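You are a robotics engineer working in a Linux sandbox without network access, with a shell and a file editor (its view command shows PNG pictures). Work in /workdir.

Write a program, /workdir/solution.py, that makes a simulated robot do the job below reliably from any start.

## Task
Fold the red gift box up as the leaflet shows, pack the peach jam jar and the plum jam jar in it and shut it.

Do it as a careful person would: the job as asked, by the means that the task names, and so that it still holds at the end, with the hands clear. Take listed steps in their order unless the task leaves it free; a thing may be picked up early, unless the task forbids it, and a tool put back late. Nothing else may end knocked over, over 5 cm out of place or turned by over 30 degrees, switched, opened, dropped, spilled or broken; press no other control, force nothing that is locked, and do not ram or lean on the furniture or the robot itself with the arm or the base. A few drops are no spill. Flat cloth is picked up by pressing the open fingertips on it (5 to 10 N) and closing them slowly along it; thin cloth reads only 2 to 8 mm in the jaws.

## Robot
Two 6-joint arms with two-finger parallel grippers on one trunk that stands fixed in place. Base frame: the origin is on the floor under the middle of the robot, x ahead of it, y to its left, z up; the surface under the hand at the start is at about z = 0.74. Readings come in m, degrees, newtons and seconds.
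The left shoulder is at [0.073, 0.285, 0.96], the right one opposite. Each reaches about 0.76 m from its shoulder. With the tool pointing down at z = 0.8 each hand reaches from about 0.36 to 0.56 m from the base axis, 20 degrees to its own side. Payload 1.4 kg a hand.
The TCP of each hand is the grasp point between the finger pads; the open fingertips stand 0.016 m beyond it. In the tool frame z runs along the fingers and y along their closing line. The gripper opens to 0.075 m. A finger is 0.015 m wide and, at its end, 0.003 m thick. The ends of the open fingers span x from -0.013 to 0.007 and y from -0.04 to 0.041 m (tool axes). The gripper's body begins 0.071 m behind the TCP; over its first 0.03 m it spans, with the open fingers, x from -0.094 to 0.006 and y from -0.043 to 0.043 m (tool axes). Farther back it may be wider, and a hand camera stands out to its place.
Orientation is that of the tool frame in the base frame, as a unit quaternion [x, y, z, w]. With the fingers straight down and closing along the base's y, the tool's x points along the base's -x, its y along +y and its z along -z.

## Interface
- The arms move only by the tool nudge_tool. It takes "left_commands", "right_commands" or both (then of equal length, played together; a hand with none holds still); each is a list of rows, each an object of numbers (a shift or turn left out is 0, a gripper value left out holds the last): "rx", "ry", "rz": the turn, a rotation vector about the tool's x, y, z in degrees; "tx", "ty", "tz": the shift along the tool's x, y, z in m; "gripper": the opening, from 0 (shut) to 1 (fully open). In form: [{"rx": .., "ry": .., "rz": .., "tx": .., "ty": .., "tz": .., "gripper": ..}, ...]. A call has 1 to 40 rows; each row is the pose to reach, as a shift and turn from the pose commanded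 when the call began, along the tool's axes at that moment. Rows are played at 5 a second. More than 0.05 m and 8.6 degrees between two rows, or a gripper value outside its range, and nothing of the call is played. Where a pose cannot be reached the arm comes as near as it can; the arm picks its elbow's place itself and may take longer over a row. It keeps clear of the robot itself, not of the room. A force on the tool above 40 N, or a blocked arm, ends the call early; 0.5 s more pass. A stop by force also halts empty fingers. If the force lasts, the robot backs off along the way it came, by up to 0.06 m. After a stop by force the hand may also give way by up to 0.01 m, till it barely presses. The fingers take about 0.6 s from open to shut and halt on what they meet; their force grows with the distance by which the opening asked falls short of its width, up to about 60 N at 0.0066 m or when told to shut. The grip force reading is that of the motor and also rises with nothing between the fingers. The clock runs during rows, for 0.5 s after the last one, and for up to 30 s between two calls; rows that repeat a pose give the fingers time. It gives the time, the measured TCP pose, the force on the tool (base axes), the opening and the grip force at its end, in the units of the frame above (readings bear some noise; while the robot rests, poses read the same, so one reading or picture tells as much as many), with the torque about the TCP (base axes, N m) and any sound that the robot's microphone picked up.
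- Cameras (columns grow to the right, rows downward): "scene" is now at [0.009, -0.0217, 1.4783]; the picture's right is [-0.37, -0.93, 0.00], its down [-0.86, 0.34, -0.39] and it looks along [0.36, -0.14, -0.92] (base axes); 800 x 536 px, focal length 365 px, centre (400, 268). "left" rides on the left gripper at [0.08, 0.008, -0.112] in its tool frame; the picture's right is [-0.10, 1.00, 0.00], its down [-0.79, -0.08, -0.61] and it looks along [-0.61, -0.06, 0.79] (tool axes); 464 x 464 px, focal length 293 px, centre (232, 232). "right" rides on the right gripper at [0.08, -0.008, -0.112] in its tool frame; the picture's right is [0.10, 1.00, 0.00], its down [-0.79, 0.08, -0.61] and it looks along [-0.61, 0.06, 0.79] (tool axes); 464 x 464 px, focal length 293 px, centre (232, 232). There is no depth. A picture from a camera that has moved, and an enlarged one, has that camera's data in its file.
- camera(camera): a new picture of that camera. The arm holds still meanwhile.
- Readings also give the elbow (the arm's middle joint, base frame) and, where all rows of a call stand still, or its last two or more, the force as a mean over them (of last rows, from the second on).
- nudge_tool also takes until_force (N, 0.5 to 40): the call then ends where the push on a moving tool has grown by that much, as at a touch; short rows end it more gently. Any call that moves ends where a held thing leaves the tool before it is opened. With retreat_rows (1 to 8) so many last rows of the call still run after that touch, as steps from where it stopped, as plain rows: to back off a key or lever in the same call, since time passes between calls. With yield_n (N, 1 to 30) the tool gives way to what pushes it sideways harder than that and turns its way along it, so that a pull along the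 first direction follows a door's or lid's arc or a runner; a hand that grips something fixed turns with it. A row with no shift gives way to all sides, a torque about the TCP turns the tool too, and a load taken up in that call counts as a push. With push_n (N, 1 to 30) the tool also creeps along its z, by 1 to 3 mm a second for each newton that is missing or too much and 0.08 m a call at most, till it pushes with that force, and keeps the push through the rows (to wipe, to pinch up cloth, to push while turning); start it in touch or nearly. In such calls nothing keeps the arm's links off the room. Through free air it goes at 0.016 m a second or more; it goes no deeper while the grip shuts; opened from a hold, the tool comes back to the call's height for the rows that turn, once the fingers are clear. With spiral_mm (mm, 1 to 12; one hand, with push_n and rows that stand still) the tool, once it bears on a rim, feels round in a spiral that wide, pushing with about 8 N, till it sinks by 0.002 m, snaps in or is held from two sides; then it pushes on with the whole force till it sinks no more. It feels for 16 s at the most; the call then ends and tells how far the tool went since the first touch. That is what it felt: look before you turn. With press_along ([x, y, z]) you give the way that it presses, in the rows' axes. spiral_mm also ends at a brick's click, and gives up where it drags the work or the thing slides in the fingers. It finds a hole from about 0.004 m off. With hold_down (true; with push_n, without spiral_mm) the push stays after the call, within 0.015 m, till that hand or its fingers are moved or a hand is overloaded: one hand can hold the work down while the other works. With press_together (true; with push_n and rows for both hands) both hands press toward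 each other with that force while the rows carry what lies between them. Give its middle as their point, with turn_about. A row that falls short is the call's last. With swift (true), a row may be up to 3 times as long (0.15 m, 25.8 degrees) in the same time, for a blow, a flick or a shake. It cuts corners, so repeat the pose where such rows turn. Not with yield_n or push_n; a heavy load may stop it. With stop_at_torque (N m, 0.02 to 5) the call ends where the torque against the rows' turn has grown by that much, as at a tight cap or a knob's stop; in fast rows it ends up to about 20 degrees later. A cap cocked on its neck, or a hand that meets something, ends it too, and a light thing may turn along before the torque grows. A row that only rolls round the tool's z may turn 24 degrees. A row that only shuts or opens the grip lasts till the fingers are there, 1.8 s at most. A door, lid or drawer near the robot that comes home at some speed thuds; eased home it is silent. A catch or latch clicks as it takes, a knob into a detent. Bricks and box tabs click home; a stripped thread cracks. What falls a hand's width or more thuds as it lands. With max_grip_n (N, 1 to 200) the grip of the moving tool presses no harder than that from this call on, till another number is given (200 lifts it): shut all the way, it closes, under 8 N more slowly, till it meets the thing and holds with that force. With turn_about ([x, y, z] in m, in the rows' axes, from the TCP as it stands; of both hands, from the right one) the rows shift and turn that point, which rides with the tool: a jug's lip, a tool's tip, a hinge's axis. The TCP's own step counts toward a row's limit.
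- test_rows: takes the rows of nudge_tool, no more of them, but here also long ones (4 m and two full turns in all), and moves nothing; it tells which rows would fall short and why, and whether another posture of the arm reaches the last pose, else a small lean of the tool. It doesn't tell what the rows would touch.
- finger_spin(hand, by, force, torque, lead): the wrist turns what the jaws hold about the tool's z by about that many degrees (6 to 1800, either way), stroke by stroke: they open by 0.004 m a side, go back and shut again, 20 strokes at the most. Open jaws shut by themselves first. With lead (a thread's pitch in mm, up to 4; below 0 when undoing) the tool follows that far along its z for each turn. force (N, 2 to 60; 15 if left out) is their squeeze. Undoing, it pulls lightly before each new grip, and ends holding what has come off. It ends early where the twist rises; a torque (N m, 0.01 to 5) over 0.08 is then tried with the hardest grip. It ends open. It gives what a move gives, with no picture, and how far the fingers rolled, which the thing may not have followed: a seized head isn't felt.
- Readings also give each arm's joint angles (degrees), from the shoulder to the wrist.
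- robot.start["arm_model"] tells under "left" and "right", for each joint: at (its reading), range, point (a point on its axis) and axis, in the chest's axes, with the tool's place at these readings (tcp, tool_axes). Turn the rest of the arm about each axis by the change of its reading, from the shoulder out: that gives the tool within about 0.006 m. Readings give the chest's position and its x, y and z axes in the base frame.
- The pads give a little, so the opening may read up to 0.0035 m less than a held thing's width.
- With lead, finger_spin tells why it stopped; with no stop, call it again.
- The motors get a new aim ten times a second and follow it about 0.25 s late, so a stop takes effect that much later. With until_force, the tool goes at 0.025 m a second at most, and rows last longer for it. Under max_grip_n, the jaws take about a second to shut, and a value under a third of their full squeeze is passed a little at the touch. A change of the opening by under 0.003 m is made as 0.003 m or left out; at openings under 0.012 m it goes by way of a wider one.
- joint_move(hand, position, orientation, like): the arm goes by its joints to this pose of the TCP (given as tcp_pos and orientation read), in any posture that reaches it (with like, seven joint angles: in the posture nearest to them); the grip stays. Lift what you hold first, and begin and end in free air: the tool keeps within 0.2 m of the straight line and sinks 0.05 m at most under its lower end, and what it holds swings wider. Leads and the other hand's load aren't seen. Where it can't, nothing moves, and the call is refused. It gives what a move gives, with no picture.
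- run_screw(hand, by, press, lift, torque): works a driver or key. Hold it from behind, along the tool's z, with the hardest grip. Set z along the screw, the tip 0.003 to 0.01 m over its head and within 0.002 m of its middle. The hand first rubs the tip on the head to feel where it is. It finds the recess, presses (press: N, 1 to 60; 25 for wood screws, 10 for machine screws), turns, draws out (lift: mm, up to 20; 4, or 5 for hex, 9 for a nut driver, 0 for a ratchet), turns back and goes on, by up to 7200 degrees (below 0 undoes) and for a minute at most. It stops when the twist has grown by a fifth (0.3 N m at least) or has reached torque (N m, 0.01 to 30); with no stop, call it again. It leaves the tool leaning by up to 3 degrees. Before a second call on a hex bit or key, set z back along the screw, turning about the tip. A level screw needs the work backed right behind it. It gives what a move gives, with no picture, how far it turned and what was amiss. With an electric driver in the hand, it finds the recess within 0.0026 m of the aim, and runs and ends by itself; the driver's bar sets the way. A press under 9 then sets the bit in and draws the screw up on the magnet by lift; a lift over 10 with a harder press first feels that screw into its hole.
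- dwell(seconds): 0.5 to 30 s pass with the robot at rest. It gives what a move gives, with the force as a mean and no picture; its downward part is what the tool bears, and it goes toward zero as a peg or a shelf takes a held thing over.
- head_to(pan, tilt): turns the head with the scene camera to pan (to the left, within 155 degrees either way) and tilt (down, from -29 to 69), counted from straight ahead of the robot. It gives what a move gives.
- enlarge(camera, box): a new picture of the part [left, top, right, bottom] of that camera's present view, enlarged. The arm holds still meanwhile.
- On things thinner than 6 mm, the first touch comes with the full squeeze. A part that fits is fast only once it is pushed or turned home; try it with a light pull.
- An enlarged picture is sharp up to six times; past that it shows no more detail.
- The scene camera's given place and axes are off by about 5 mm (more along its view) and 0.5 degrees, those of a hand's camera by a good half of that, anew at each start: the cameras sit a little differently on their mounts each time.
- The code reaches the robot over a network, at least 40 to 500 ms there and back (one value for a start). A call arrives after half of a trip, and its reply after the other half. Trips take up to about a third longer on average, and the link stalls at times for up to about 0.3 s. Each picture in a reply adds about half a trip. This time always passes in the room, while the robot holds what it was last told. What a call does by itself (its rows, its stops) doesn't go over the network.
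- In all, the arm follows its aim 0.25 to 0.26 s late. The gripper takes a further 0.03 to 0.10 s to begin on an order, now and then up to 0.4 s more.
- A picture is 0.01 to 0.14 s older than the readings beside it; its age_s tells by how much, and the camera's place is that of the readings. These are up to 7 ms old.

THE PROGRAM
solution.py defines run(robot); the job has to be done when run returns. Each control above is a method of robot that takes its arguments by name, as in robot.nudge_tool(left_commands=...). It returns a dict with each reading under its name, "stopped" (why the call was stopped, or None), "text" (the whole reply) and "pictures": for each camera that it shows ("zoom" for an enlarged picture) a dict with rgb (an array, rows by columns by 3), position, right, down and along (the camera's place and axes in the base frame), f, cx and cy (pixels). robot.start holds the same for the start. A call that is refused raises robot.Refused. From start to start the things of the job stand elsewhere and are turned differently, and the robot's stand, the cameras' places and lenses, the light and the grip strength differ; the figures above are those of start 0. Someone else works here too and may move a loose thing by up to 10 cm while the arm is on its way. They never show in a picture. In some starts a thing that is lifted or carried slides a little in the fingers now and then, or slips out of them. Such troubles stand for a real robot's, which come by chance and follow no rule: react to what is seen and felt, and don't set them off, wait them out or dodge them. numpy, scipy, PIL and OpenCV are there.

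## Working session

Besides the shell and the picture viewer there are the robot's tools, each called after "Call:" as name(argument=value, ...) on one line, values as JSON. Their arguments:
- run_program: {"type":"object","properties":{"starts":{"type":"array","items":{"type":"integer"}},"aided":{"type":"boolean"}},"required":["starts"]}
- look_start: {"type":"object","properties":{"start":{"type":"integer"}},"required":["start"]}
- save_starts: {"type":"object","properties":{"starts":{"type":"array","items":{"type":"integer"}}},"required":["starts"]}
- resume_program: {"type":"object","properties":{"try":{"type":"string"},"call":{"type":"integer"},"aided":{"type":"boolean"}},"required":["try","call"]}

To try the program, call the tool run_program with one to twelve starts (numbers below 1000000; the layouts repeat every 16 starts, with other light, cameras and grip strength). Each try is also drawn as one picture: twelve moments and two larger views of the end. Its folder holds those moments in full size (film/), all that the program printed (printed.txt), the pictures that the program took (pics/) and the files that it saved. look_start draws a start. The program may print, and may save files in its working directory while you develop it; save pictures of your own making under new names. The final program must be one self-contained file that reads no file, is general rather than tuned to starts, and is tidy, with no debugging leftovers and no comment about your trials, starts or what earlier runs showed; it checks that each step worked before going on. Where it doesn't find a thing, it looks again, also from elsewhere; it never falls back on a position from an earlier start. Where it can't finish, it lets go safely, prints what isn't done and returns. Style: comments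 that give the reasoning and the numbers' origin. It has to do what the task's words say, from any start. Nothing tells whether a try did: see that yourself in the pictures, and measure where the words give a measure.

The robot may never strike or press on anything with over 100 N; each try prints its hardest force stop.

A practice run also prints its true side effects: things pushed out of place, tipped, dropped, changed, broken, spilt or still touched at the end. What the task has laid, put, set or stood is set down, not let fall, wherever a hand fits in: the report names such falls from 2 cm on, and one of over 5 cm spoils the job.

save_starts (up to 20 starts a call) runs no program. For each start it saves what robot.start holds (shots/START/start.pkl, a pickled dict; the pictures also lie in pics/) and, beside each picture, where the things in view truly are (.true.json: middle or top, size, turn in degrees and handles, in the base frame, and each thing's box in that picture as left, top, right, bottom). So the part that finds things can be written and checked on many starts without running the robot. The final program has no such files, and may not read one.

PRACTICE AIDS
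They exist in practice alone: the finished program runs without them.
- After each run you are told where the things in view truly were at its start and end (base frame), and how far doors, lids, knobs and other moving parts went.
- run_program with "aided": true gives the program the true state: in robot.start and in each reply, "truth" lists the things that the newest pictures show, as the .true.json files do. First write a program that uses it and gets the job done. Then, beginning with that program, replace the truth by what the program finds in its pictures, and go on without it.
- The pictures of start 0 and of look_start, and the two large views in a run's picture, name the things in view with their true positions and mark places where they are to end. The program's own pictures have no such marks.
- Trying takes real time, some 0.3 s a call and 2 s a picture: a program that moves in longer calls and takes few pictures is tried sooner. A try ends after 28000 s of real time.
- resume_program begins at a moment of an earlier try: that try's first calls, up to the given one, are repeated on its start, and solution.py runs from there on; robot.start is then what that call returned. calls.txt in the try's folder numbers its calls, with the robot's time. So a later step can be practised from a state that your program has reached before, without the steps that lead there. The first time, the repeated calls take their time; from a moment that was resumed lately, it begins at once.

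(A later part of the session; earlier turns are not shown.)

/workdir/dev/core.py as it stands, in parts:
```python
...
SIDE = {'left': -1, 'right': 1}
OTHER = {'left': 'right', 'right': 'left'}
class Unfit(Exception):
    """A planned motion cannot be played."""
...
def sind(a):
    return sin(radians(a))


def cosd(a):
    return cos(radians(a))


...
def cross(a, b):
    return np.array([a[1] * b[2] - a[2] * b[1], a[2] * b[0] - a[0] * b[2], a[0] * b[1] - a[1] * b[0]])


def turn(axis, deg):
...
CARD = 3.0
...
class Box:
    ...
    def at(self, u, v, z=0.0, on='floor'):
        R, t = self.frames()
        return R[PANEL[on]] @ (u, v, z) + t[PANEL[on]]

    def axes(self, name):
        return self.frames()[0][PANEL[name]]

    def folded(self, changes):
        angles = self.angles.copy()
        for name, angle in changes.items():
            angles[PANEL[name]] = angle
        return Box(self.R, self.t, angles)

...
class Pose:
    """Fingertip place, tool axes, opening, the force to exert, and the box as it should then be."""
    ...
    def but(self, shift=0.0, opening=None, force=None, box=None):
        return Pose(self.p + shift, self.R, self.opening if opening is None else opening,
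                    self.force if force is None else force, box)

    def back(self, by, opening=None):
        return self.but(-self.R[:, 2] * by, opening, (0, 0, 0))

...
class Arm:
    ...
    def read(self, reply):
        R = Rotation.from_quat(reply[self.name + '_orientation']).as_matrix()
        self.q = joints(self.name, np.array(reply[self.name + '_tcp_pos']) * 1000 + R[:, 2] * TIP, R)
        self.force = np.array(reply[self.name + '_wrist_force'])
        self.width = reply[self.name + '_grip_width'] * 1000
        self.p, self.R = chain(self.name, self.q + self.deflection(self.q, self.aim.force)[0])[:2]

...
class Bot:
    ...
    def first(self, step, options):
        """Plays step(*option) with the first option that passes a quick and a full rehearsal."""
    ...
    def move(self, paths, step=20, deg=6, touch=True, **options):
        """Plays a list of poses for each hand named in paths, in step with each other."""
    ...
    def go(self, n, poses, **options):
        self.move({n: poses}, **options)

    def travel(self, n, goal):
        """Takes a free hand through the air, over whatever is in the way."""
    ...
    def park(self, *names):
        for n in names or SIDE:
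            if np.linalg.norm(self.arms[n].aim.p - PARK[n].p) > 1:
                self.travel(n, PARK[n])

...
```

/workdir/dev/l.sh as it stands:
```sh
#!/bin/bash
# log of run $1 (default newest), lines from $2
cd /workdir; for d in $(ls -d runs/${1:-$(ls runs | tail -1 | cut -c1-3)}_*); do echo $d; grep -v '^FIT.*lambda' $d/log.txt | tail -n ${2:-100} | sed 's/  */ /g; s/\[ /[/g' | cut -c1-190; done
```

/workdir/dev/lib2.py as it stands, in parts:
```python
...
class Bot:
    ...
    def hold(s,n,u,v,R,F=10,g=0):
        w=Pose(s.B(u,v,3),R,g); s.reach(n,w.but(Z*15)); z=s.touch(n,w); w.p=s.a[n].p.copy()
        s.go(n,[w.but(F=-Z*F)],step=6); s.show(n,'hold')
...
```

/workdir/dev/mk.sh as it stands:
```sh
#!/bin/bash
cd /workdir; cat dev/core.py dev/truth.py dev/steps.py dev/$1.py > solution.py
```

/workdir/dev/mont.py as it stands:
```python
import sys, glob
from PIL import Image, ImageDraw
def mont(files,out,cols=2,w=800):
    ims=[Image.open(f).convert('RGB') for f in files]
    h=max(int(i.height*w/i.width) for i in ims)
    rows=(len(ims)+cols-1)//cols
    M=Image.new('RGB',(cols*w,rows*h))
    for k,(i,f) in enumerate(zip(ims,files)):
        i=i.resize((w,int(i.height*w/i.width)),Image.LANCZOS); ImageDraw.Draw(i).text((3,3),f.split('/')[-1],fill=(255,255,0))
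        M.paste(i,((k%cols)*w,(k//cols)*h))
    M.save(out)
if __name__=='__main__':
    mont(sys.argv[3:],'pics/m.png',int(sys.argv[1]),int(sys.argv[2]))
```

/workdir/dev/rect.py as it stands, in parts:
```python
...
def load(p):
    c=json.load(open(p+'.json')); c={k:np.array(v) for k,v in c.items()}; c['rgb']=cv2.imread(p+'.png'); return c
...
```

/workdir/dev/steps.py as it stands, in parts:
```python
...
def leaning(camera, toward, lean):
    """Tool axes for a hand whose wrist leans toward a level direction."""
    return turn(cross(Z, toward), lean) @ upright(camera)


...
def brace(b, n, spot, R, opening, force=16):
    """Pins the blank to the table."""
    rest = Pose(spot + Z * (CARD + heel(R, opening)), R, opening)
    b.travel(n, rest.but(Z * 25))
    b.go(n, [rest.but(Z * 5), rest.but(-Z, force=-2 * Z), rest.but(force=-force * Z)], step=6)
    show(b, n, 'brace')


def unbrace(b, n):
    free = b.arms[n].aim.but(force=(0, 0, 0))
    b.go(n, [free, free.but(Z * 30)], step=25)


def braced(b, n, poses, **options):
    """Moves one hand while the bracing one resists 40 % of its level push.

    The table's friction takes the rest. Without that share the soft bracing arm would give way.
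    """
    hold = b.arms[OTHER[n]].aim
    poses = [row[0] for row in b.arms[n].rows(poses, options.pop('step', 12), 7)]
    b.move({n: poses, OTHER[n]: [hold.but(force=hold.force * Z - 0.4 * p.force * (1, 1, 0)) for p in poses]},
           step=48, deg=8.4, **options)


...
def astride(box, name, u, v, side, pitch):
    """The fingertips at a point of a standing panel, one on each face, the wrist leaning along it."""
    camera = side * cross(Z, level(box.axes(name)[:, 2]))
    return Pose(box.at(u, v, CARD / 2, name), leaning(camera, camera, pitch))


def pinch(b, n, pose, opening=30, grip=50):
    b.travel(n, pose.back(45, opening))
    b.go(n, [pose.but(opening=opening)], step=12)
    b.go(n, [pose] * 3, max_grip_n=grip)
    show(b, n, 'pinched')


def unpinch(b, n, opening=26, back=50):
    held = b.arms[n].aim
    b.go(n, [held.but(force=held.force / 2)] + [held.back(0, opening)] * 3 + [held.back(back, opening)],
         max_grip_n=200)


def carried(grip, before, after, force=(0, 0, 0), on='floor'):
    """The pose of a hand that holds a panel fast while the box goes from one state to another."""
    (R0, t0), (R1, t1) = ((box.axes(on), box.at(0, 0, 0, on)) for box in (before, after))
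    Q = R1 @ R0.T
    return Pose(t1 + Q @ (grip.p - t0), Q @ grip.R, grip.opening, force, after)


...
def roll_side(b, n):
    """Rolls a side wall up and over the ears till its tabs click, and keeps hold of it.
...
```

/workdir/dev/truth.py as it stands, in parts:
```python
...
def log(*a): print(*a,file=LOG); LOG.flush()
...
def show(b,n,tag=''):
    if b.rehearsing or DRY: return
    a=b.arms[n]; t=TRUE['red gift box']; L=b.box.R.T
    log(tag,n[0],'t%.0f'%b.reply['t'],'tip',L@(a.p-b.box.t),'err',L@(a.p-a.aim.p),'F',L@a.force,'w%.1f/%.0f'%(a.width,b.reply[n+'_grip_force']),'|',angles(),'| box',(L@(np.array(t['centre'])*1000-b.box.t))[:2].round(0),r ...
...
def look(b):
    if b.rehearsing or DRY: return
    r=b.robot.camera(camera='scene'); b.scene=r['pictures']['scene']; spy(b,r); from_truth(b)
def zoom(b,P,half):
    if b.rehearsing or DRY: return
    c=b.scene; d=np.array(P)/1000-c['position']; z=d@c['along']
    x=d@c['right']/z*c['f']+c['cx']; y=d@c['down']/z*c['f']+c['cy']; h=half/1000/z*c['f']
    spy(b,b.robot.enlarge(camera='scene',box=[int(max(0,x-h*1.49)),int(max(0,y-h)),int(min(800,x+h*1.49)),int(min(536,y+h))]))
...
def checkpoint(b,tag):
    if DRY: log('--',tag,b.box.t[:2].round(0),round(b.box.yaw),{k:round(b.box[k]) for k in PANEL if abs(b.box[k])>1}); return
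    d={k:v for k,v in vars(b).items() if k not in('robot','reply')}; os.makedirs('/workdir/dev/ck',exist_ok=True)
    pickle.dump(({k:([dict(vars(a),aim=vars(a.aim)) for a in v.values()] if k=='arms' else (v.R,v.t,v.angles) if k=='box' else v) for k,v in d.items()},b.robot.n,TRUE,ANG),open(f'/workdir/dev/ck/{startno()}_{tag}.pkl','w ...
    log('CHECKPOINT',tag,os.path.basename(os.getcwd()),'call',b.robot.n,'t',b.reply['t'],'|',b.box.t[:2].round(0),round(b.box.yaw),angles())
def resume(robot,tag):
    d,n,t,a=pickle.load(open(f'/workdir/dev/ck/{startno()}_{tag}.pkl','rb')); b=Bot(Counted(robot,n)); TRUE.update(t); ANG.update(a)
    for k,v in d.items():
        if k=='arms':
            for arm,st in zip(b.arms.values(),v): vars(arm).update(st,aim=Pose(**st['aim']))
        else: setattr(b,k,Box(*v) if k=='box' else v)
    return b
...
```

View /workdir/pics/m.png

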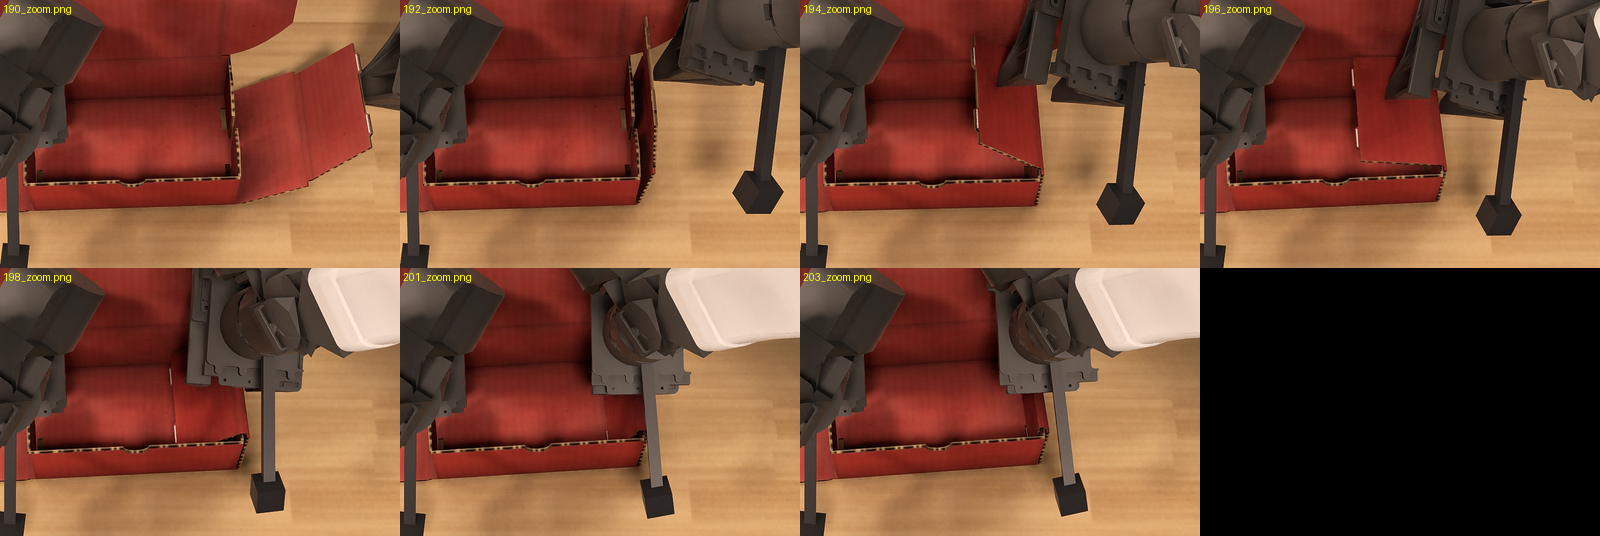

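```bash
cd /workdir && export OMP_NUM_THREADS=1
cat > dev/m3.py <<'E'


def main(robot):
    b = resume(robot,'side1'); n='right'; box=b.box; hold=b.arms[n].aim
    for o in (11,14,18,24,30,40):
        b.go(n,[hold.but(opening=o)]*3); show(b,n,'open %d'%o); log(list(b.reply.keys()) if o==11 else '')
    zoom(b, box.at(60, 0, 40), 120)
    b.go(n,[hold.but(opening=0)]*5); show(b,n,'shut')
    for f in (5,10,15):
        b.go(n,[hold.but(opening=0,force=-f*Z)]*3); show(b,n,'down')
    b.go(n,[hold.but(opening=14)]*3); show(b,n,'open')
    b.go(n,[hold.but(opening=0)]*5); show(b,n,'shut')
E
dev/mk.sh m3
```

```text
(no output)
```

Call:
resume_program(try="049_start2", call=165, aided=true)

```text
start 2: the program ran to its end; ended at 463 s after 13 calls; force stops 0; side effects: jam box left back ear is still touched; jam box right side is still touched; jam box right inner is still touched; picture: runs/050_start2/film.png
truly, at the start (base frame, m): red gift box middle [0.408, -0.059, 0.741], turned -94.0 degrees; peach jam jar middle [0.488, 0.273, 0.761], turned -65.0 degrees; red gift box inside top [0.412, -0.059, 0.743], turned -94.0 degrees; plum jam jar middle [0.243, -0.339, 0.761], turned -74.0 degrees; red gift box right front ear middle [0.312, -0.168, 0.741], turned to -0.0 degrees (shut 90.0, open 0.0); red gift box right wall top middle [0.397, -0.223, 0.741], turned to 0.0 degrees (shut 90.0, open 0.0); red gift box right inner wall middle [0.395, -0.26, 0.741], turned to 0.0 degrees (shut 90.0, open 0.0); red gift box right outer wall middle [0.4, -0.186, 0.741], turned to -0.0 degrees (shut 90.0, open 0.0); red gift box right back ear middle [0.489, -0.179, 0.741], turned to 0.0 degrees (shut 90.0, open 0.0); red gift box front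 wall middle [0.318, -0.053, 0.741], turned to 0.0 degrees (shut 90.0, open 0.0); red gift box back wall middle [0.498, -0.064, 0.741], turned to -0.0 degrees (shut 90.0, open 0.0); red gift box right lid wing middle [0.58, -0.177, 0.741], turned to 0.0 degrees (shut 90.0, open 0.0); red gift box left front ear middle [0.326, 0.062, 0.741], turned to -0.0 degrees (shut 90.0, open 0.0); red gift box lid middle [0.587, -0.07, 0.741], turned to -0.0 degrees (shut 90.0, open 0.0); red gift box left outer wall middle [0.416, 0.069, 0.741], turned to -0.0 degrees (shut 90.0, open 0.0); red gift box left back ear middle [0.504, 0.051, 0.741], turned to 0.0 degrees (shut 90.0, open 0.0)
truly, at the end (base frame, m): red gift box middle [0.388, 0.008, 0.742], turned -86.0 degrees; peach jam jar middle [0.328, 0.447, 0.761], turned -65.0 degrees; red gift box inside top [0.392, 0.009, 0.743], turned -86.0 degrees; red gift box right outer wall middle [0.394, -0.085, 0.776], turned to 89.7 degrees (shut 90.0, open 0.0); red gift box right inner wall middle [0.394, -0.079, 0.778], turned to 100.4 degrees (shut 90.0, open 0.0); red gift box right front ear middle [0.36, -0.084, 0.776], turned to 89.5 degrees (shut 90.0, open 0.0); red gift box right wall top middle [0.394, -0.082, 0.81], turned to 80.0 degrees (shut 90.0, open 0.0); red gift box left front ear middle [0.349, 0.097, 0.776], turned to 87.6 degrees (shut 90.0, open 0.0); red gift box left outer wall middle [0.38, 0.135, 0.742], turned to 0.4 degrees (shut 90.0, open 0.0); red gift box left lid wing middle [0.444, 0.119, 0.864], turned to 0.1 degrees (shut 90.0, open 0.0); red gift box back wall middle [0.446, 0.012, 0.776], turned to 88.0 degrees (shut 90.0, open 0.0); red gift box front wall middle [0.329, 0.005,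 0.775], turned to 85.5 degrees (shut 90.0, open 0.0); red gift box right lid wing middle [0.457, -0.095, 0.865], turned to 0.1 degrees (shut 90.0, open 0.0); red gift box left inner wall middle [0.376, 0.209, 0.742], turned to -0.0 degrees (shut 90.0, open 0.0); red gift box lid middle [0.45, 0.012, 0.864], turned to -1.4 degrees (shut 90.0, open 0.0); red gift box tuck flap middle [0.456, 0.013, 0.95], turned to 0.0 degrees (shut 90.0, open 0.0)
truly, parts that move: red gift box right front ear turns from 90 (shut) to 0 (open) degrees: -0 at the start, -36.7 to 166.5 on the way, 89.5 at the end; red gift box right wall top turns from 90 (shut) to 0 (open) degrees: 0 at the start, 0 to 96.5 on the way, 80 at the end; red gift box right inner wall turns from 90 (shut) to 0 (open) degrees: 0 at the start, 0 to 106.8 on the way, 100.4 at the end; red gift box right outer wall turns from 90 (shut) to 0 (open) degrees: -0 at the start, -0.2 to 90.4 on the way, 89.7 at the end; red gift box right back ear turns from 90 (shut) to 0 (open) degrees: 0 at the start, 0 to 172 on the way, 89.5 at the end; red gift box front wall turns from 90 (shut) to 0 (open) degrees: 0 at the start, 0 to 90.8 on the way, 85.5 at the end; red gift box back wall turns from 90 (shut) to 0 (open) degrees: -0 at the start, -0 to 88.7 on the way, 88 at the end; red gift box right lid wing turns from 90 (shut) to 0 (open) degrees: 0 at the start, 0 to 0.1 on the way, 0.1 at the end
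```

```bash
cd /workdir && dev/l.sh 050 100; cat runs/050_start2/log.txt | grep -A3 "open 11" | cut -c1-900
```

```text
runs/050_start2
open 11 r t447 tip [90.2 9.2 20.9] err [0.3 1.2 0.9] F [-0.2 -0.8 0.8] w10.9/1 | back=88 front=86 LBE=88 LFE=88 RBE=90 RFE=90 RI=103 RO=90 RT=77 | box [-1. 3.] 4 0
['stopped', 'text', 't', 'left_tcp_pos', 'left_orientation', 'left_wrist_force', 'left_mean force', 'left_wrist_torque', 'left_grip_width', 'left_grip_force', 'left_joint angles', 'left_elbo
open 14 r t448 tip [90. 9.3 21. ] err [0.1 1.3 1. ] F [-0.2 0. 0.6] w13.9/0 | back=88 front=86 LBE=88 LFE=88 RBE=90 RFE=90 RI=102 RO=90 RT=77 | box [-1. 3.] 4 0

open 18 r t449 tip [89.9 8.3 20.5] err [-0. 0.3 0.5] F [0.9 -0.6 0.1] w18.0/0 | back=88 front=86 LBE=88 LFE=88 RBE=90 RFE=90 RI=102 RO=90 RT=77 | box [-1. 3.] 4 0

open 24 r t451 tip [89.7 8.3 20.3] err [-0.2 0.3 0.3] F [-0.3 0.4 0.3] w24.1/0 | back=88 front=86 LBE=88 LFE=88 RBE=90 RFE=90 RI=102 RO=90 RT=77 | box [-1. 3.] 4 0

open 30 r t452 tip [90.2 8.4 20.1] err [0.3 0.4 0.1] F [-0.6 0.8 0.3] w29.9/0 | back=88 front=86 LBE=88 LFE=88 RBE=90 RFE=90 RI=102 RO=90 RT=77 | box [-1. 3.] 4 0

open 40 r t453 tip [90.3 8.2 19.8] err [0.4 0.2 -0.2] F [0.1 0.9 1.3] w40.1/0 | back=88 front=86 LBE=88 LFE=88 RBE=90 RFE=90 RI=102 RO=90 RT=78 | box [-1. 3.] 4 0

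shut r t455 tip [90.7 6.2 19.4] err [0.8 -1.8 -0.6] F [0.2 0.3 0.5] w8.8/56 | back=88 front=86 LBE=88 LFE=88 RBE=90 RFE=90 RI=102 RO=90 RT=79 | box [-2. 2.] 3 0
down r t456 tip [89.1 7.1 20. ] err [-0.8 -0.9 0. ] F [0.3 0.4 5.9] w8.5/56 | back=88 front=86 LBE=88 LFE=88 RBE=90 RFE=90 RI=102 RO=90 RT=79 | box [-2. 2.] 3 0
down r t458 tip [87.7 7.8 20.9] err [-2.2 -0.2 0.9] F [-0.5 -0.2 9.3] w8.5/56 | back=88 front=86 LBE=88 LFE=88 RBE=90 RFE=90 RI=102 RO=90 RT=79 | box [-2. 2.] 3 0
down r t459 tip [87.4 8.6 21. ] err [-2.5 0.6 1. ] F [0.6 0.2 15.6] w8.5/56 | back=88 front=86 LBE=88 LFE=88 RBE=90 RFE=90 RI=101 RO=90 RT=79 | box [-2. 2.] 3 0
open r t461 tip [91.6 5.4 17.5] err [1.7 -2.6 -2.5] F [-0.3 0.1 0.5] w13.9/0 | back=88 front=86 LBE=89 LFE=88 RBE=90 RFE=90 RI=100 RO=90 RT=79 | box [-2. 2.] 3 0
shut r t463 tip [91. 5.4 17.4] err [1.1 -2.6 -2.6] F [-0.4 -0.2 -0.5] w8.5/56 | back=88 front=86 LBE=89 LFE=88 RBE=90 RFE=90 RI=100 RO=90 RT=80 | box [-2. 1.] 3 0
open 11 r t447 tip [90.2  9.2 20.9] err [0.3 1.2 0.9] F [-0.2 -0.8  0.8] w10.9/1 | back=88 front=86 LBE=88 LFE=88 RBE=90 RFE=90 RI=103 RO=90 RT=77 | box [-1.  3.] 4 0
['stopped', 'text', 't', 'left_tcp_pos', 'left_orientation', 'left_wrist_force', 'left_mean force', 'left_wrist_torque', 'left_grip_width', 'left_grip_force', 'left_joint angles', 'left_elbow', 'right_tcp_pos', 'right_orientation', 'right_wrist_force', 'right_mean force', 'right_wrist_torque', 'right_grip_width', 'right_grip_force', 'right_joint angles', 'right_elbow', "right joints allow a turn about the tool's z of", 'chest position', 'chest axes', 'head pan, tilt', 'truth', 'pictures']
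open 14 r t448 tip [90.   9.3 21. ] err [0.1 1.3 1. ] F [-0.2  0.   0.6] w13.9/0 | back=88 front=86 LBE=88 LFE=88 RBE=90 RFE=90 RI=102 RO=90 RT=77 | box [-1.  3.] 4 0
```

```bash
cd /workdir && python3 - <<'E'
import pickle,re
d=pickle.load(open('dev/ck/2_side1.pkl','rb'))
h=d[0]['heard']
print([m.group(0) for m in re.finditer(r'.{0,40}(click|sound|thud|heard).{0,40}',h,re.I|re.S)])
E
cat runs/050_start2/printed.txt | head; python3 dev/mont.py 2 800 runs/050_start2/pics/*zoom.png
```

```text
[]
```

View /workdir/pics/m.png

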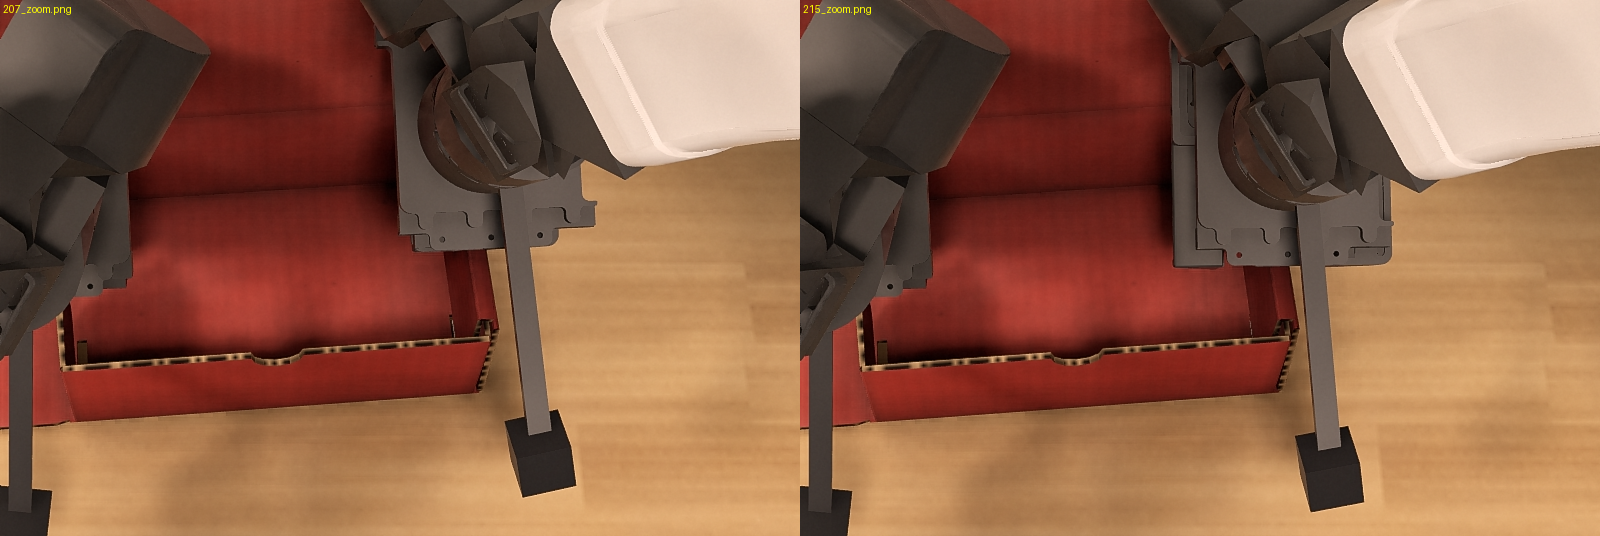

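```bash
cd /workdir && export OMP_NUM_THREADS=1 && cat > dev/m3.py <<'E'


def main(robot):
    b = resume(robot,'side1b')
    roll_side(b,'left'); checkpoint(b,'side2')
E
dev/mk.sh m3; WHY=roll_side python3 dev/dry.py 2 | cut -c1-260 | tail
```

```text
WHY quick box  right ball28 [ -4.   9. -64.] d=-0.8 right top tip [92. -1. 20.] [('roll_side', 957), ('work', 937)] {'back': 82, 'lid': -1, 'right outer': 90, 'right inner': 107}
WHY quick box  right ball28 [ -4.   9. -64.] d=-0.8 right top tip [92. -1. 20.] [('roll_side', 957), ('work', 937)] {'back': 82, 'lid': -1, 'right outer': 90, 'right inner': 107}
WHY quick box  right ball28 [ -4.   9. -64.] d=-0.8 right top tip [92. -1. 20.] [('roll_side', 957), ('work', 937)] {'back': 82, 'lid': -1, 'right outer': 90, 'right inner': 107}
WHY quick box  right ball28 [ -4.   9. -64.] d=-0.8 right top tip [92. -1. 20.] [('roll_side', 957), ('work', 937)] {'back': 82, 'lid': -1, 'right outer': 90, 'right inner': 107}
WHY quick box  right ball28 [ -4.   9. -64.] d=-0.8 right top tip [92. -1. 20.] [('roll_side', 957), ('work', 937)] {'back': 82, 'lid': -1, 'right outer': 90, 'right inner': 107}
WHY quick box  right ball28 [ -4.   9. -64.] d=-0.8 right top tip [92. -1. 20.] [('roll_side', 957), ('work', 937)] {'back': 82, 'lid': -1, 'right outer': 90, 'right inner': 107}
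Error Unfit('box') ['run', 'main', 'roll_side'] 381
    no {'roll_side.work:box': 8}

rows 0 calls 0 sim~ 0.0 cpu 0
```

```bash
cd /workdir && export OMP_NUM_THREADS=1 && sed -i 's/^BLADES = 28 .*/BLADES = 2 * len(FINGER)   # the first balls are the fingers, which are meant to touch/' dev/core.py
python3 - <<'E'
s=open('dev/steps.py').read()
s=s.replace('''def braced(b, n, poses, **options):''','''def braced(b, n, poses, share=0.4, **options):''').replace("- 0.4 * p.force","- share * p.force")
s+='''

def seat_wall(b, n):
    """Presses on a side wall's top, which drives its tabs fully into their slots."""

    def work(pitch, lean):
        box = b.box
        R = turn(box.V * SIDE[n], lean) @ leaning(-box.V, -box.V, pitch)
        brace(b, n, box.at(88.5 * SIDE[n], -10, 68), R, 0, 12)
        unbrace(b, n)

    b.first(work, [(pitch, lean) for lean in (8, 0) for pitch in (15, 22, 30)])
    b.park(n)


# ---------------------------------------------------------------- packing and shutting

def pack_jar(b, name, n):
    """Sets a jar into this hand's half of the box. The hand leans back from the standing lid."""

    def carry(pitch, heading):
        box, start = b.box, b.jars[name]
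        camera = turn(Z, heading * SIDE[n]) @ -X
        grip = Pose(start + Z * 15, leaning(camera, camera, pitch), 75)
        down = Pose(box.at(35 * SIDE[n], 0, CARD + 15), leaning(-box.V, -box.V, pitch))
        b.travel(n, grip.back(60))
        b.jars = {k: p for k, p in b.jars.items() if k != name}
        b.go(n, [grip], step=12)
        b.go(n, [grip.but(opening=0)] * 3, max_grip_n=30)
        show(b, n, 'jar')
        beside = down.but(box.U * SIDE[n] * 150 - box.V * 30 + Z * 10)
        b.go(n, [grip.but(Z * 13, 0), beside], step=20, deg=5)
        show(b, n, 'beside')
        b.go(n, [beside.but(Z * 72), down.but(Z * 82), down.but(Z * 82)], step=18)
        show(b, n, 'above')
        b.go(n, [down.but(Z * 8), down.but(Z * 4), down.but(-Z, force=-2 * Z), down.but(-Z, force=-2 * Z)], step=12)
        show(b, n, 'down')
        b.go(n, [down.but(opening=63)] * 3 + [down.but(Z * 70 - box.V * 15, 63)], step=15, max_grip_n=200)
        show(b, n, 'out')

    b.first(carry, [(pitch, heading) for pitch in (26, 32, 38) for heading in (0, -30, 30, -60)])
    b.park(n)


def on_face(box, name, u, v, R, opening, finger, force=0.0):
    """The pose that has one fingertip, the one toward finger, on a panel's outer face."""
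    face = box.axes(name)[:, 2]
    tip = box.at(u, v, 0, name) - face * (5.5 * abs(R[:, 0] @ face) + 1.5 * abs(R[:, 1] @ face))
    return Pose(tip - R[:, 1] * np.sign(R[:, 1] @ finger) * (opening / 2 + 1.5), R, opening, face * force, box)


def fold_wing(b, n, most, steep, facing):
    """One fingertip leads a wing round its crease while the other one backs the lid."""
    s, name, box = SIDE[n], n + ' wing', b.box
    out, up, inward = (box.axes('lid') * (s, 1, 1)).T
    ahead = -out * cosd(steep) - up * sind(steep)
    R = np.c_[cross(inward * facing, ahead), inward * facing, ahead]

    def at(angle, force=2.8):
        opening = 42 * sind(angle) + 3 + np.interp(angle, (0, 60, 105, 135), (0, 10, 10, 0))
        pose = on_face(box.folded({name: angle}), name, 124 * s, 190, R, opening, inward, force)
        return pose.but(force=pose.force - inward * min(pose.force @ inward, 0), box=pose.box)

    start = at(box[name], 0).but(-inward * 16)
    b.travel(n, start.back(45))
    b.go(n, [start, at(box[name], 0).but(-inward * 3)], step=12)
    for part in np.array_split(np.arange(box[name] + 5, min(most, 165), 7), 4):
        braced(b, n, [at(a) for a in part], max_grip_n=50)
        show(b, n, 'wing %.0f' % part[-1])
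    if most > 165:
        flat = box.folded({name: 172})
        b.go(n, [Pose(box.at(42 * s, 190, 5, 'lid'), R, 0, box=flat)] * 4)
        show(b, n, 'wing flat')
    zoom(b, box.at(0, 56, 120), 170)


def lower_lid(b, angle, names):
    box = b.box
    states = [box.folded({'lid': a}) for a in np.linspace(box['lid'], angle, int((angle - box['lid']) / 4) + 2)[1:]]
    b.move({n: [carried(b.arms[n].aim, box, state, b.arms[n].aim.force, 'lid') for state in states] for n in names})


def free_wing(b, n):
    """Draws a hand out sideways; the wing springs into the box."""
    held, out = b.arms[n].aim.but(force=(0, 0, 0)), b.box.U * SIDE[n]
    loose = held.but(opening=max(held.opening, 24))
    b.go(n, [loose] * 2 + [loose.but(out * 75, box=b.box.folded({n + ' wing': 92}))], step=12, max_grip_n=200)
    show(b, n, 'wing free')


def shut_lid(b, n):
    m = OTHER[n]
    postures = [(steep, facing) for steep in (30, 40, 20, 50) for facing in (1, -1)]

    def hold(pitch):
        grip = astride(b.box, m + ' outer', 125 * SIDE[m], -20, SIDE[m], pitch)
        grip = Pose(grip.p - b.box.U * SIDE[m] * 3.4, leaning(-b.box.V, -b.box.V, pitch))
        pinch(b, m, grip, 32)
        b.go(m, [grip.but(force=-8 * Z)])

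    def first_wing(*posture):
        fold_wing(b, n, 172, *posture)
        unpinch(b, m, 32)
        b.first(second_wing, postures)

    def second_wing(*posture):
        fold_wing(b, m, 172, *posture)
        lower_lid(b, 48, SIDE)
        show(b, n, 'lowered')
        zoom(b, b.box.at(0, 0, 100), 170)
        free_wing(b, m)
        b.first(tuck, [(pitch, facing) for pitch in (15, 25, 0) for facing in (1, -1)])

    def tuck(pitch, facing):
        box, own = b.box, b.box.U * SIDE[m]
        R = turn(box.U, 18) @ leaning(own * facing, own, pitch)
        u = 12 * SIDE[m]

        def at(angle, force=4.2):
            opening = np.interp(angle, (60, 95, 112), (0, 60, 56))
            return on_face(box.folded({'tuck': angle}), 'tuck', u, 276, R, opening, -box.V, force)

        b.travel(m, at(0, 0).but(Z * 30))
        b.go(m, [at(0, 0).but(Z * 4)], step=10)
        for part in np.array_split(np.arange(4, 117, 7), 3):
            braced(b, m, [at(a) for a in part], 0.5)
            show(b, m, 'tuck %.0f' % part[-1])
        zoom(b, b.box.at(0, 0, 100), 170)
        lower_lid(b, 66, SIDE)
        show(b, m, 'tuck in')
        zoom(b, b.box.at(0, 0, 100), 170)
        free_wing(b, n)
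        b.park(n)
        b.go(m, [on_face(b.box.folded({'lid': a, 'tuck': 90 + (90 - a) * 0.7}), 'lid', u, 205, R, 66, box.V, f)
                 for a, f in ((67, 3), (72, 4), (77, 4), (82, 4), (86, 5), (90, 6), (90, 10), (90, 12), (90, 12))])
        show(b, m, 'pressed')
        unbrace(b, m)
        show(b, m, 'left')
        b.park(m)

    b.first(hold, [(pitch,) for pitch in (26, 32, 20)])
    b.first(first_wing, postures)
'''
open('dev/steps.py','w').write(s)
E
cat > dev/m3.py <<'E'


def main(robot):
    b = resume(robot,'side1b')
    roll_side(b,'left'); checkpoint(b,'side2')
    for n in SIDE: unpinch(b,n,30); b.park(n)
    look(b)
    for n in SIDE: seat_wall(b,n)
    look(b); checkpoint(b,'walls')
    pack_jar(b,'peach','left'); look(b); pack_jar(b,'plum','right'); look(b); checkpoint(b,'packed')
    shut_lid(b,'right'); look(b); checkpoint(b,'shut')
E
dev/mk.sh m3; WHY=main python3 dev/dry.py 2 | cut -c1-240 | tail -50
```

```text
WHY quick box  left ball1 [ 4. -9. -2.] d=-1.4 left outer tip [-104.   -8.   69.] [('park', 474), ('travel', 469)] {'back': 82, 'lid': -1, 'left outer': 90, 'left inner': 90, 'right outer': 90, 'right inner': 107}
WHY quick box  left ball1 [ 4. -9. -2.] d=-1.3 left outer tip [-104.   -7.   70.] [('park', 474), ('travel', 469)] {'back': 82, 'lid': -1, 'left outer': 90, 'left inner': 90, 'right outer': 90, 'right inner': 107}
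WHY quick joint limit  left [-37.  10.  86.  85.  88. -19.] tip [-468.  -99.  260.] [('park', 474), ('travel', 469)] {'back': 82, 'lid': -1, 'left outer': 90, 'left inner': 90, 'right outer': 90, 'right inner': 107}
WHY quick box  right ball0 [ 4.  9. -2.] d=0.6 right outer tip [106. -18.  69.] [('park', 474), ('travel', 469)] {'back': 82, 'lid': -1, 'left outer': 90, 'left inner': 90, 'right outer': 90, 'right inner': 107}
WHY quick box  right ball0 [ 4.  9. -2.] d=0.3 right outer tip [106. -17.  70.] [('park', 474), ('travel', 469)] {'back': 82, 'lid': -1, 'left outer': 90, 'left inner': 90, 'right outer': 90, 'right inner': 107}
WHY quick own body  ball55 [169. 456. 888.] -10 tip [-446.  -66.   69.] [('carry', 983), ('travel', 461)] {'back': 82, 'lid': -1, 'left outer': 90, 'left inner': 90, 'right outer': 90, 'right inner': 107}
WHY quick own body  ball55 [ 173. -457.  889.] -5 tip [ 453. -113.   69.] [('carry', 983), ('travel', 461)] {'back': 82, 'lid': -1, 'left outer': 90, 'left inner': 90, 'right outer': 90, 'right inner': 107}
WHY quick box  right ball47 [-80. -10. -84.] d=0.3 tuck tip [ 47.  65. 135.] left ball35 [ -8. -10. -84.] d=27.7 left top tip [-90. -20.  33.] [('fold_wing', 1025), ('braced', 614)] {'back': 82, 'lid': -1, 'left outer': 90, 'left inner': 90
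WHY full box  left ball0 [ 4.  3. -2.] d=0.6 left top tip [-90. -39.  73.] [('fold_wing', 1022), ('travel', 469)] {'back': 82, 'lid': -1, 'left outer': 90, 'left inner': 90, 'right outer': 90, 'right inner': 107}
WHY full box  left ball0 [ 4.  3. -2.] d=2.6 left top tip [-90. -39.  75.] [('fold_wing', 1022), ('travel', 469)] {'back': 82, 'lid': -1, 'left outer': 90, 'left inner': 90, 'right outer': 90, 'right inner': 107}
WHY full box  left ball0 [ 4.  2. -2.] d=-1.6 left wing tip [-83.  26. 104.] [('tuck', 1080), ('travel', 469)] {'back': 82, 'lid': 48, 'left outer': 90, 'left inner': 90, 'right outer': 90, 'right inner': 107}
WHY full box  left ball0 [ 4.  2. -2.] d=-1.6 left wing tip [-82.  30. 107.] [('tuck', 1080), ('travel', 469)] {'back': 82, 'lid': 48, 'left outer': 90, 'left inner': 90, 'right outer': 90, 'right inner': 107}
WHY full box  left ball0 [ 4.  3. -2.] d=0.6 left top tip [-90. -39.  73.] [('fold_wing', 1022), ('travel', 469)] {'back': 82, 'lid': -1, 'left outer': 90, 'left inner': 90, 'right outer': 90, 'right inner': 107}
WHY full box  left ball0 [ 4.  3. -2.] d=2.6 left top tip [-90. -39.  75.] [('fold_wing', 1022), ('travel', 469)] {'back': 82, 'lid': -1, 'left outer': 90, 'left inner': 90, 'right outer': 90, 'right inner': 107}
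WHY full box  left ball0 [ 4.  2. -2.] d=-1.6 left wing tip [-83.  26. 104.] [('tuck', 1080), ('travel', 469)] {'back': 82, 'lid': 48, 'left outer': 90, 'left inner': 90, 'right outer': 90, 'right inner': 107}
WHY full box  left ball0 [ 4.  2. -2.] d=-1.6 left wing tip [-82.  30. 107.] [('tuck', 1080), ('travel', 469)] {'back': 82, 'lid': 48, 'left outer': 90, 'left inner': 90, 'right outer': 90, 'right inner': 107}
WHY quick box  left ball0 [ 4.  3. -2.] d=0.6 left top tip [-90. -39.  73.] [('fold_wing', 1022), ('travel', 469)] {'back': 82, 'lid': -1, 'left outer': 90, 'left inner': 90, 'right outer': 90, 'right inner': 107}
WHY quick box  left ball0 [ 4.  3. -2.] d=2.6 left top tip [-90. -39.  75.] [('fold_wing', 1022), ('travel', 469)] {'back': 82, 'lid': -1, 'left outer': 90, 'left inner': 90, 'right outer': 90, 'right inner': 107}
WHY full box  left ball0 [ 4.  2. -2.] d=-1.6 left wing tip [-83.  26. 104.] [('tuck', 1080), ('travel', 469)] {'back': 82, 'lid': 48, 'left outer': 90, 'left inner': 90, 'right outer': 90, 'right inner': 107}
WHY full box  left ball0 [ 4.  2. -2.] d=-1.6 left wing tip [-82.  30. 107.] [('tuck', 1080), ('travel', 469)] {'back': 82, 'lid': 48, 'left outer': 90, 'left inner': 90, 'right outer': 90, 'right inner': 107}
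WHY quick box  left ball0 [ 4.  2. -2.] d=-1.6 left wing tip [-83.  26. 104.] [('tuck', 1080), ('travel', 469)] {'back': 82, 'lid': 48, 'left outer': 90, 'left inner': 90, 'right outer': 90, 'right inner': 107}
WHY quick box  left ball0 [ 4.  2. -2.] d=-1.6 left wing tip [-82.  30. 107.] [('tuck', 1080), ('travel', 469)] {'back': 82, 'lid': 48, 'left outer': 90, 'left inner': 90, 'right outer': 90, 'right inner': 107}
FIT roll_side.work [26, 40] 
-- side2 [393.   8.] -87 {'front': 86, 'back': 82, 'lid': -1, 'left front ear': 88, 'left back ear': 88, 'left outer': 90, 'left top': 90, 'left inner': 90, 'right front 
FIT seat_wall.work [15, 8] 
FIT seat_wall.work [15, 8] 
-- walls [393.   8.] -87 {'front': 86, 'back': 82, 'lid': -1, 'left front ear': 88, 'left back ear': 88, 'left outer': 90, 'left top': 90, 'left inner': 90, 'right front 
    no {'pack_jar.carry:own body': 1}
FIT pack_jar.carry [26, -30] 
    no {'pack_jar.carry:own body': 1}
FIT pack_jar.carry [26, -30] 
-- packed [393.   8.] -87 {'front': 86, 'back': 82, 'lid': -1, 'left front ear': 88, 'left back ear': 88, 'left outer': 90, 'left top': 90, 'left inner': 90, 'right front
FIT shut_lid.hold [26] 
    no {'shut_lid.first_wing:box': 1}
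FIT shut_lid.first_wing [30, -1] 
FIT shut_lid.second_wing [30, 1] 
FIT shut_lid.tuck [15, 1] 
-- shut [393.   8.] -87 {'front': 86, 'back': 82, 'lid': 90, 'tuck': 90, 'left front ear': 88, 'left back ear': 88, 'left outer': 90, 'left top': 90, 'left inner': 90, 'l

rows 713 calls 71 sim~ 206.5 cpu 3
```

```bash
cd /workdir && export OMP_NUM_THREADS=1 && sed -i "s/124 \* s, 190, R/124 * s, 197, R/; s/box.at(42 \* s, 190, 5/box.at(42 * s, 197, 5/; s/max(held.opening, 24)/max(held.opening, 20)/" dev/steps.py && dev/mk.sh m3; python3 dev/dry.py 2 | cut -c1-140 | tail -9
```

```text
-- packed [393.   8.] -87 {'front': 86, 'back': 82, 'lid': -1, 'left front ear': 88, 'left back ear': 88, 'left outer': 90, 'left top': 90, 
FIT shut_lid.hold [26] 
    no {'shut_lid.first_wing:box': 1}
FIT shut_lid.first_wing [30, -1] 
FIT shut_lid.second_wing [30, 1] 
FIT shut_lid.tuck [15, 1] 
-- shut [393.   8.] -87 {'front': 86, 'back': 82, 'lid': 90, 'tuck': 90, 'left front ear': 88, 'left back ear': 88, 'left outer': 90, 'left 

rows 713 calls 71 sim~ 206.5 cpu 3
```

Call:
resume_program(try="049_start2", call=168, aided=true)

```text
start 2: the program ran to its end; ended at 482 s after 21 calls; force stops 0; side effects: jam box right side is still touched; jam box right inner is still touched; picture: runs/051_start2/film.png
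truly, at the start (base frame, m): red gift box middle [0.408, -0.059, 0.741], turned -94.0 degrees; peach jam jar middle [0.488, 0.273, 0.761], turned -65.0 degrees; red gift box inside top [0.412, -0.059, 0.743], turned -94.0 degrees; plum jam jar middle [0.243, -0.339, 0.761], turned -74.0 degrees; red gift box right front ear middle [0.312, -0.168, 0.741], turned to -0.0 degrees (shut 90.0, open 0.0); red gift box right wall top middle [0.397, -0.223, 0.741], turned to 0.0 degrees (shut 90.0, open 0.0); red gift box right inner wall middle [0.395, -0.26, 0.741], turned to 0.0 degrees (shut 90.0, open 0.0); red gift box right outer wall middle [0.4, -0.186, 0.741], turned to -0.0 degrees (shut 90.0, open 0.0); red gift box right back ear middle [0.489, -0.179, 0.741], turned to 0.0 degrees (shut 90.0, open 0.0); red gift box front wall middle [0.318, -0.053, 0.741], turned to 0.0 degrees (shut 90.0, open 0.0); red gift box back wall middle [0.498, -0.064, 0.741], turned to -0.0 degrees (shut 90.0, open 0.0); red gift box right lid wing middle [0.58, -0.177, 0.741], turned to 0.0 degrees (shut 90.0, open 0.0); red gift box left front ear middle [0.326, 0.062, 0.741], turned to -0.0 degrees (shut 90.0, open 0.0); red gift box lid middle [0.587, -0.07, 0.741], turned to -0.0 degrees (shut 90.0, open 0.0); red gift box left outer wall middle [0.416, 0.069, 0.741], turned to -0.0 degrees (shut 90.0, open 0.0); red gift box left back ear middle [0.504, 0.051, 0.741], turned to 0.0 degrees (shut 90.0, open 0.0)
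truly, at the end (base frame, m): red gift box middle [0.4, 0.048, 0.757], turned -89.0 degrees; peach jam jar middle [0.328, 0.447, 0.761], turned -65.0 degrees; red gift box inside top [0.404, 0.048, 0.759], turned -89.0 degrees; red gift box right inner wall middle [0.402, -0.044, 0.779], turned to 105.9 degrees (shut 90.0, open 0.0); red gift box right outer wall middle [0.402, -0.05, 0.775], turned to 89.8 degrees (shut 90.0, open 0.0); red gift box right wall top middle [0.402, -0.052, 0.81], turned to 74.4 degrees (shut 90.0, open 0.0); red gift box right front ear middle [0.368, -0.048, 0.776], turned to 89.5 degrees (shut 90.0, open 0.0); red gift box front wall middle [0.341, 0.041, 0.79], turned to 85.4 degrees (shut 90.0, open 0.0); red gift box back wall middle [0.461, 0.044, 0.79], turned to 82.6 degrees (shut 90.0, open 0.0); red gift box right lid wing middle [0.476, -0.076, 0.859], turned to 0.1 degrees (shut 90.0, open 0.0); red gift box lid middle [0.473, 0.029, 0.877], turned to -0.7 degrees (shut 90.0, open 0.0); red gift box left wall top middle [0.397, 0.175, 0.835], turned to -4.4 degrees (shut 90.0, open 0.0); red gift box left inner wall middle [0.398, 0.155, 0.862], turned to 75.3 degrees (shut 90.0, open 0.0); red gift box left lid wing middle [0.471, 0.135, 0.895], turned to 0.1 degrees (shut 90.0, open 0.0); red gift box left outer wall middle [0.397, 0.157, 0.802], turned to 50.9 degrees (shut 90.0, open 0.0); red gift box left front ear middle [0.364, 0.131, 0.806], turned to 88.0 degrees (shut 90.0, open 0.0)
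truly, parts that move: red gift box right front ear turns from 90 (shut) to 0 (open) degrees: -0 at the start, -0 to 89.6 on the way, 89.5 at the end; red gift box right wall top turns from 90 (shut) to 0 (open) degrees: 0 at the start, 0 to 74.4 on the way, 74.4 at the end; red gift box right inner wall turns from 90 (shut) to 0 (open) degrees: 0 at the start, 0 to 107.7 on the way, 105.9 at the end; red gift box right outer wall turns from 90 (shut) to 0 (open) degrees: -0 at the start, -0 to 90 on the way, 89.8 at the end; red gift box right back ear turns from 90 (shut) to 0 (open) degrees: 0 at the start, 0 to 0 on the way, 0 at the end; red gift box front wall turns from 90 (shut) to 0 (open) degrees: 0 at the start, 0 to 85.5 on the way, 85.4 at the end; red gift box back wall turns from 90 (shut) to 0 (open) degrees: -0 at the start, -0 to 87.9 on the way, 82.6 at the end; red gift box right lid wing turns from 90 (shut) to 0 (open) degrees: 0 at the start, 0 to 0.1 on the way, 0.1 at the end
```

```bash
cd /workdir; dev/l.sh 051 100
```

```text
runs/051_start2
FIT roll_side.work [26, 40] 
under l t459 tip [-223.6 9. -25.5] err [-4.7 1. -1.8] F [-2.1 -0.8 -0.2] w0.0/38 | back=82 front=86 LBE=88 LFE=88 RFE=90 RI=108 RO=90 RT=73 | box [1. 1.] -1 5
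level l t460 tip [-224.5 9.1 5. ] err [-4.7 1.1 -1.3] F [-1.2 -0.4 0.6] w0.0/38 | back=82 front=86 LBE=88 LFE=88 LI=3 LO=6 LT=3 RFE=90 RI=107 RO=90 RT=73 | box [0. 1.] -1 0
roll [44, 0, 0] l t463 tip [-183.6 10.2 76. ] err [-0.3 2.2 1.1] F [-1.9 0.4 -0.6] w0.0/38 | back=82 front=86 LBE=88 LFE=88 LI=13 LO=31 LT=14 RFE=90 RI=108 RO=90 RT=73 | box [1. 2.] -1 0
roll [85, 8, 0] l t467 tip [-100.4 7.8 116.4] err [0.8 -0.2 1.1] F [-1.3 0.2 -0.5] w0.0/38 | back=82 front=86 LBE=88 LFE=88 LI=6 LO=83 LT=7 RFE=90 RI=107 RO=90 RT=73 | box [1. 2.] -1 0
roll [90, 50, 0] l t469 tip [-78.6 9.1 95.5] err [7.3 1.1 5.7] F [-0.1 -0.6 2.2] w54.1/0 | back=82 front=85 LBE=91 LFE=92 LI=14 LO=90 LT=34 RFE=90 RI=108 RO=90 RT=72 | box [1. 2.] -1 0
roll [90, 90, 0] l t470 tip [-70.6 8.9 61.4] err [1.2 0.9 -0.1] F [-0.5 0.8 1.6] w54.1/0 | back=82 front=85 LBE=91 LFE=90 LI=13 LO=90 LT=78 RFE=90 RI=108 RO=90 RT=72 | box [1. 2.] -1 0
roll [90, 90, 40] l t472 tip [-79.6 8.7 40.7] err [-6.8 0.7 -0.1] F [0.3 -0.4 1.8] w44.5/0 | back=83 front=85 LBE=89 LFE=89 LI=55 LO=89 LT=84 RFE=90 RI=108 RO=90 RT=72 | box [1. 2.] -1 0
roll [90, 90, 82] l t474 tip [-85.2 10. 28.8] err [1.2 2. 7.4] F [2.9 0.4 4.1] w18.4/8 | back=83 front=85 LBE=89 LFE=89 LI=87 LO=89 LT=81 RFE=90 RI=108 RO=90 RT=72 | box [1. 2.] -1 0
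clamped l t476 tip [-89.4 8.6 27.8] err [0.5 0.6 7.8] F [-0.3 -1.9 5.3] w8.5/53 | back=83 front=85 LBE=90 LFE=90 LI=110 LO=90 LT=70 RFE=90 RI=108 RO=90 RT=72 | box [1. 2.] -1 0
CHECKPOINT side2 051_start2 call 186 t 476.1 | [393. 8.] -87 back=83 front=85 LBE=90 LFE=90 LI=110 LO=90 LT=70 RFE=90 RI=108 RO=90 RT=72
 TEXT ['stopped in row 12 (left hand): the held thing left the tool; the commanded pose is now the measured one']
ERROR Failed('stopped in row 12 (left hand): the held thing left the tool; the commanded pose is now the measured one') [('run', 552), ('main', 1105), ('park', 474), ('travel', 469), ('<lamb
```

```bash
cd /workdir && export OMP_NUM_THREADS=1 && python3 - <<'E'
s=open('dev/steps.py').read()
s=s.replace("unpinch(b, m, 32)","unpinch(b, m, 32, 60)")
open('dev/steps.py','w').write(s)
E
cat > dev/m3.py <<'E'


def main(robot):
    b = resume(robot,'side2')
    for n in SIDE: unpinch(b,n,30,76); show(b,n,'off'); b.park(n)
    look(b); zoom(b,b.box.at(0,0,40),120)
    for n in SIDE: seat_wall(b,n)
    look(b); zoom(b,b.box.at(0,0,40),120); checkpoint(b,'walls')
    pack_jar(b,'peach','left'); look(b); pack_jar(b,'plum','right'); look(b); zoom(b,b.box.at(0,0,40),120); checkpoint(b,'packed')
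    shut_lid(b,'right'); look(b); zoom(b,b.box.at(0,0,40),120); checkpoint(b,'shut')
E
dev/mk.sh m3; python3 dev/dry.py 2 | cut -c1-140 | tail -9
```

```text
-- packed [393.   8.] -87 {'front': 86, 'back': 82, 'lid': -1, 'left front ear': 88, 'left back ear': 88, 'left outer': 90, 'left top': 90, 
FIT shut_lid.hold [26] 
    no {'shut_lid.first_wing:box': 1}
FIT shut_lid.first_wing [30, -1] 
FIT shut_lid.second_wing [30, 1] 
FIT shut_lid.tuck [15, 1] 
-- shut [393.   8.] -87 {'front': 86, 'back': 82, 'lid': 90, 'tuck': 90, 'left front ear': 88, 'left back ear': 88, 'left outer': 90, 'left 

rows 621 calls 60 sim~ 178.2 cpu 2
```

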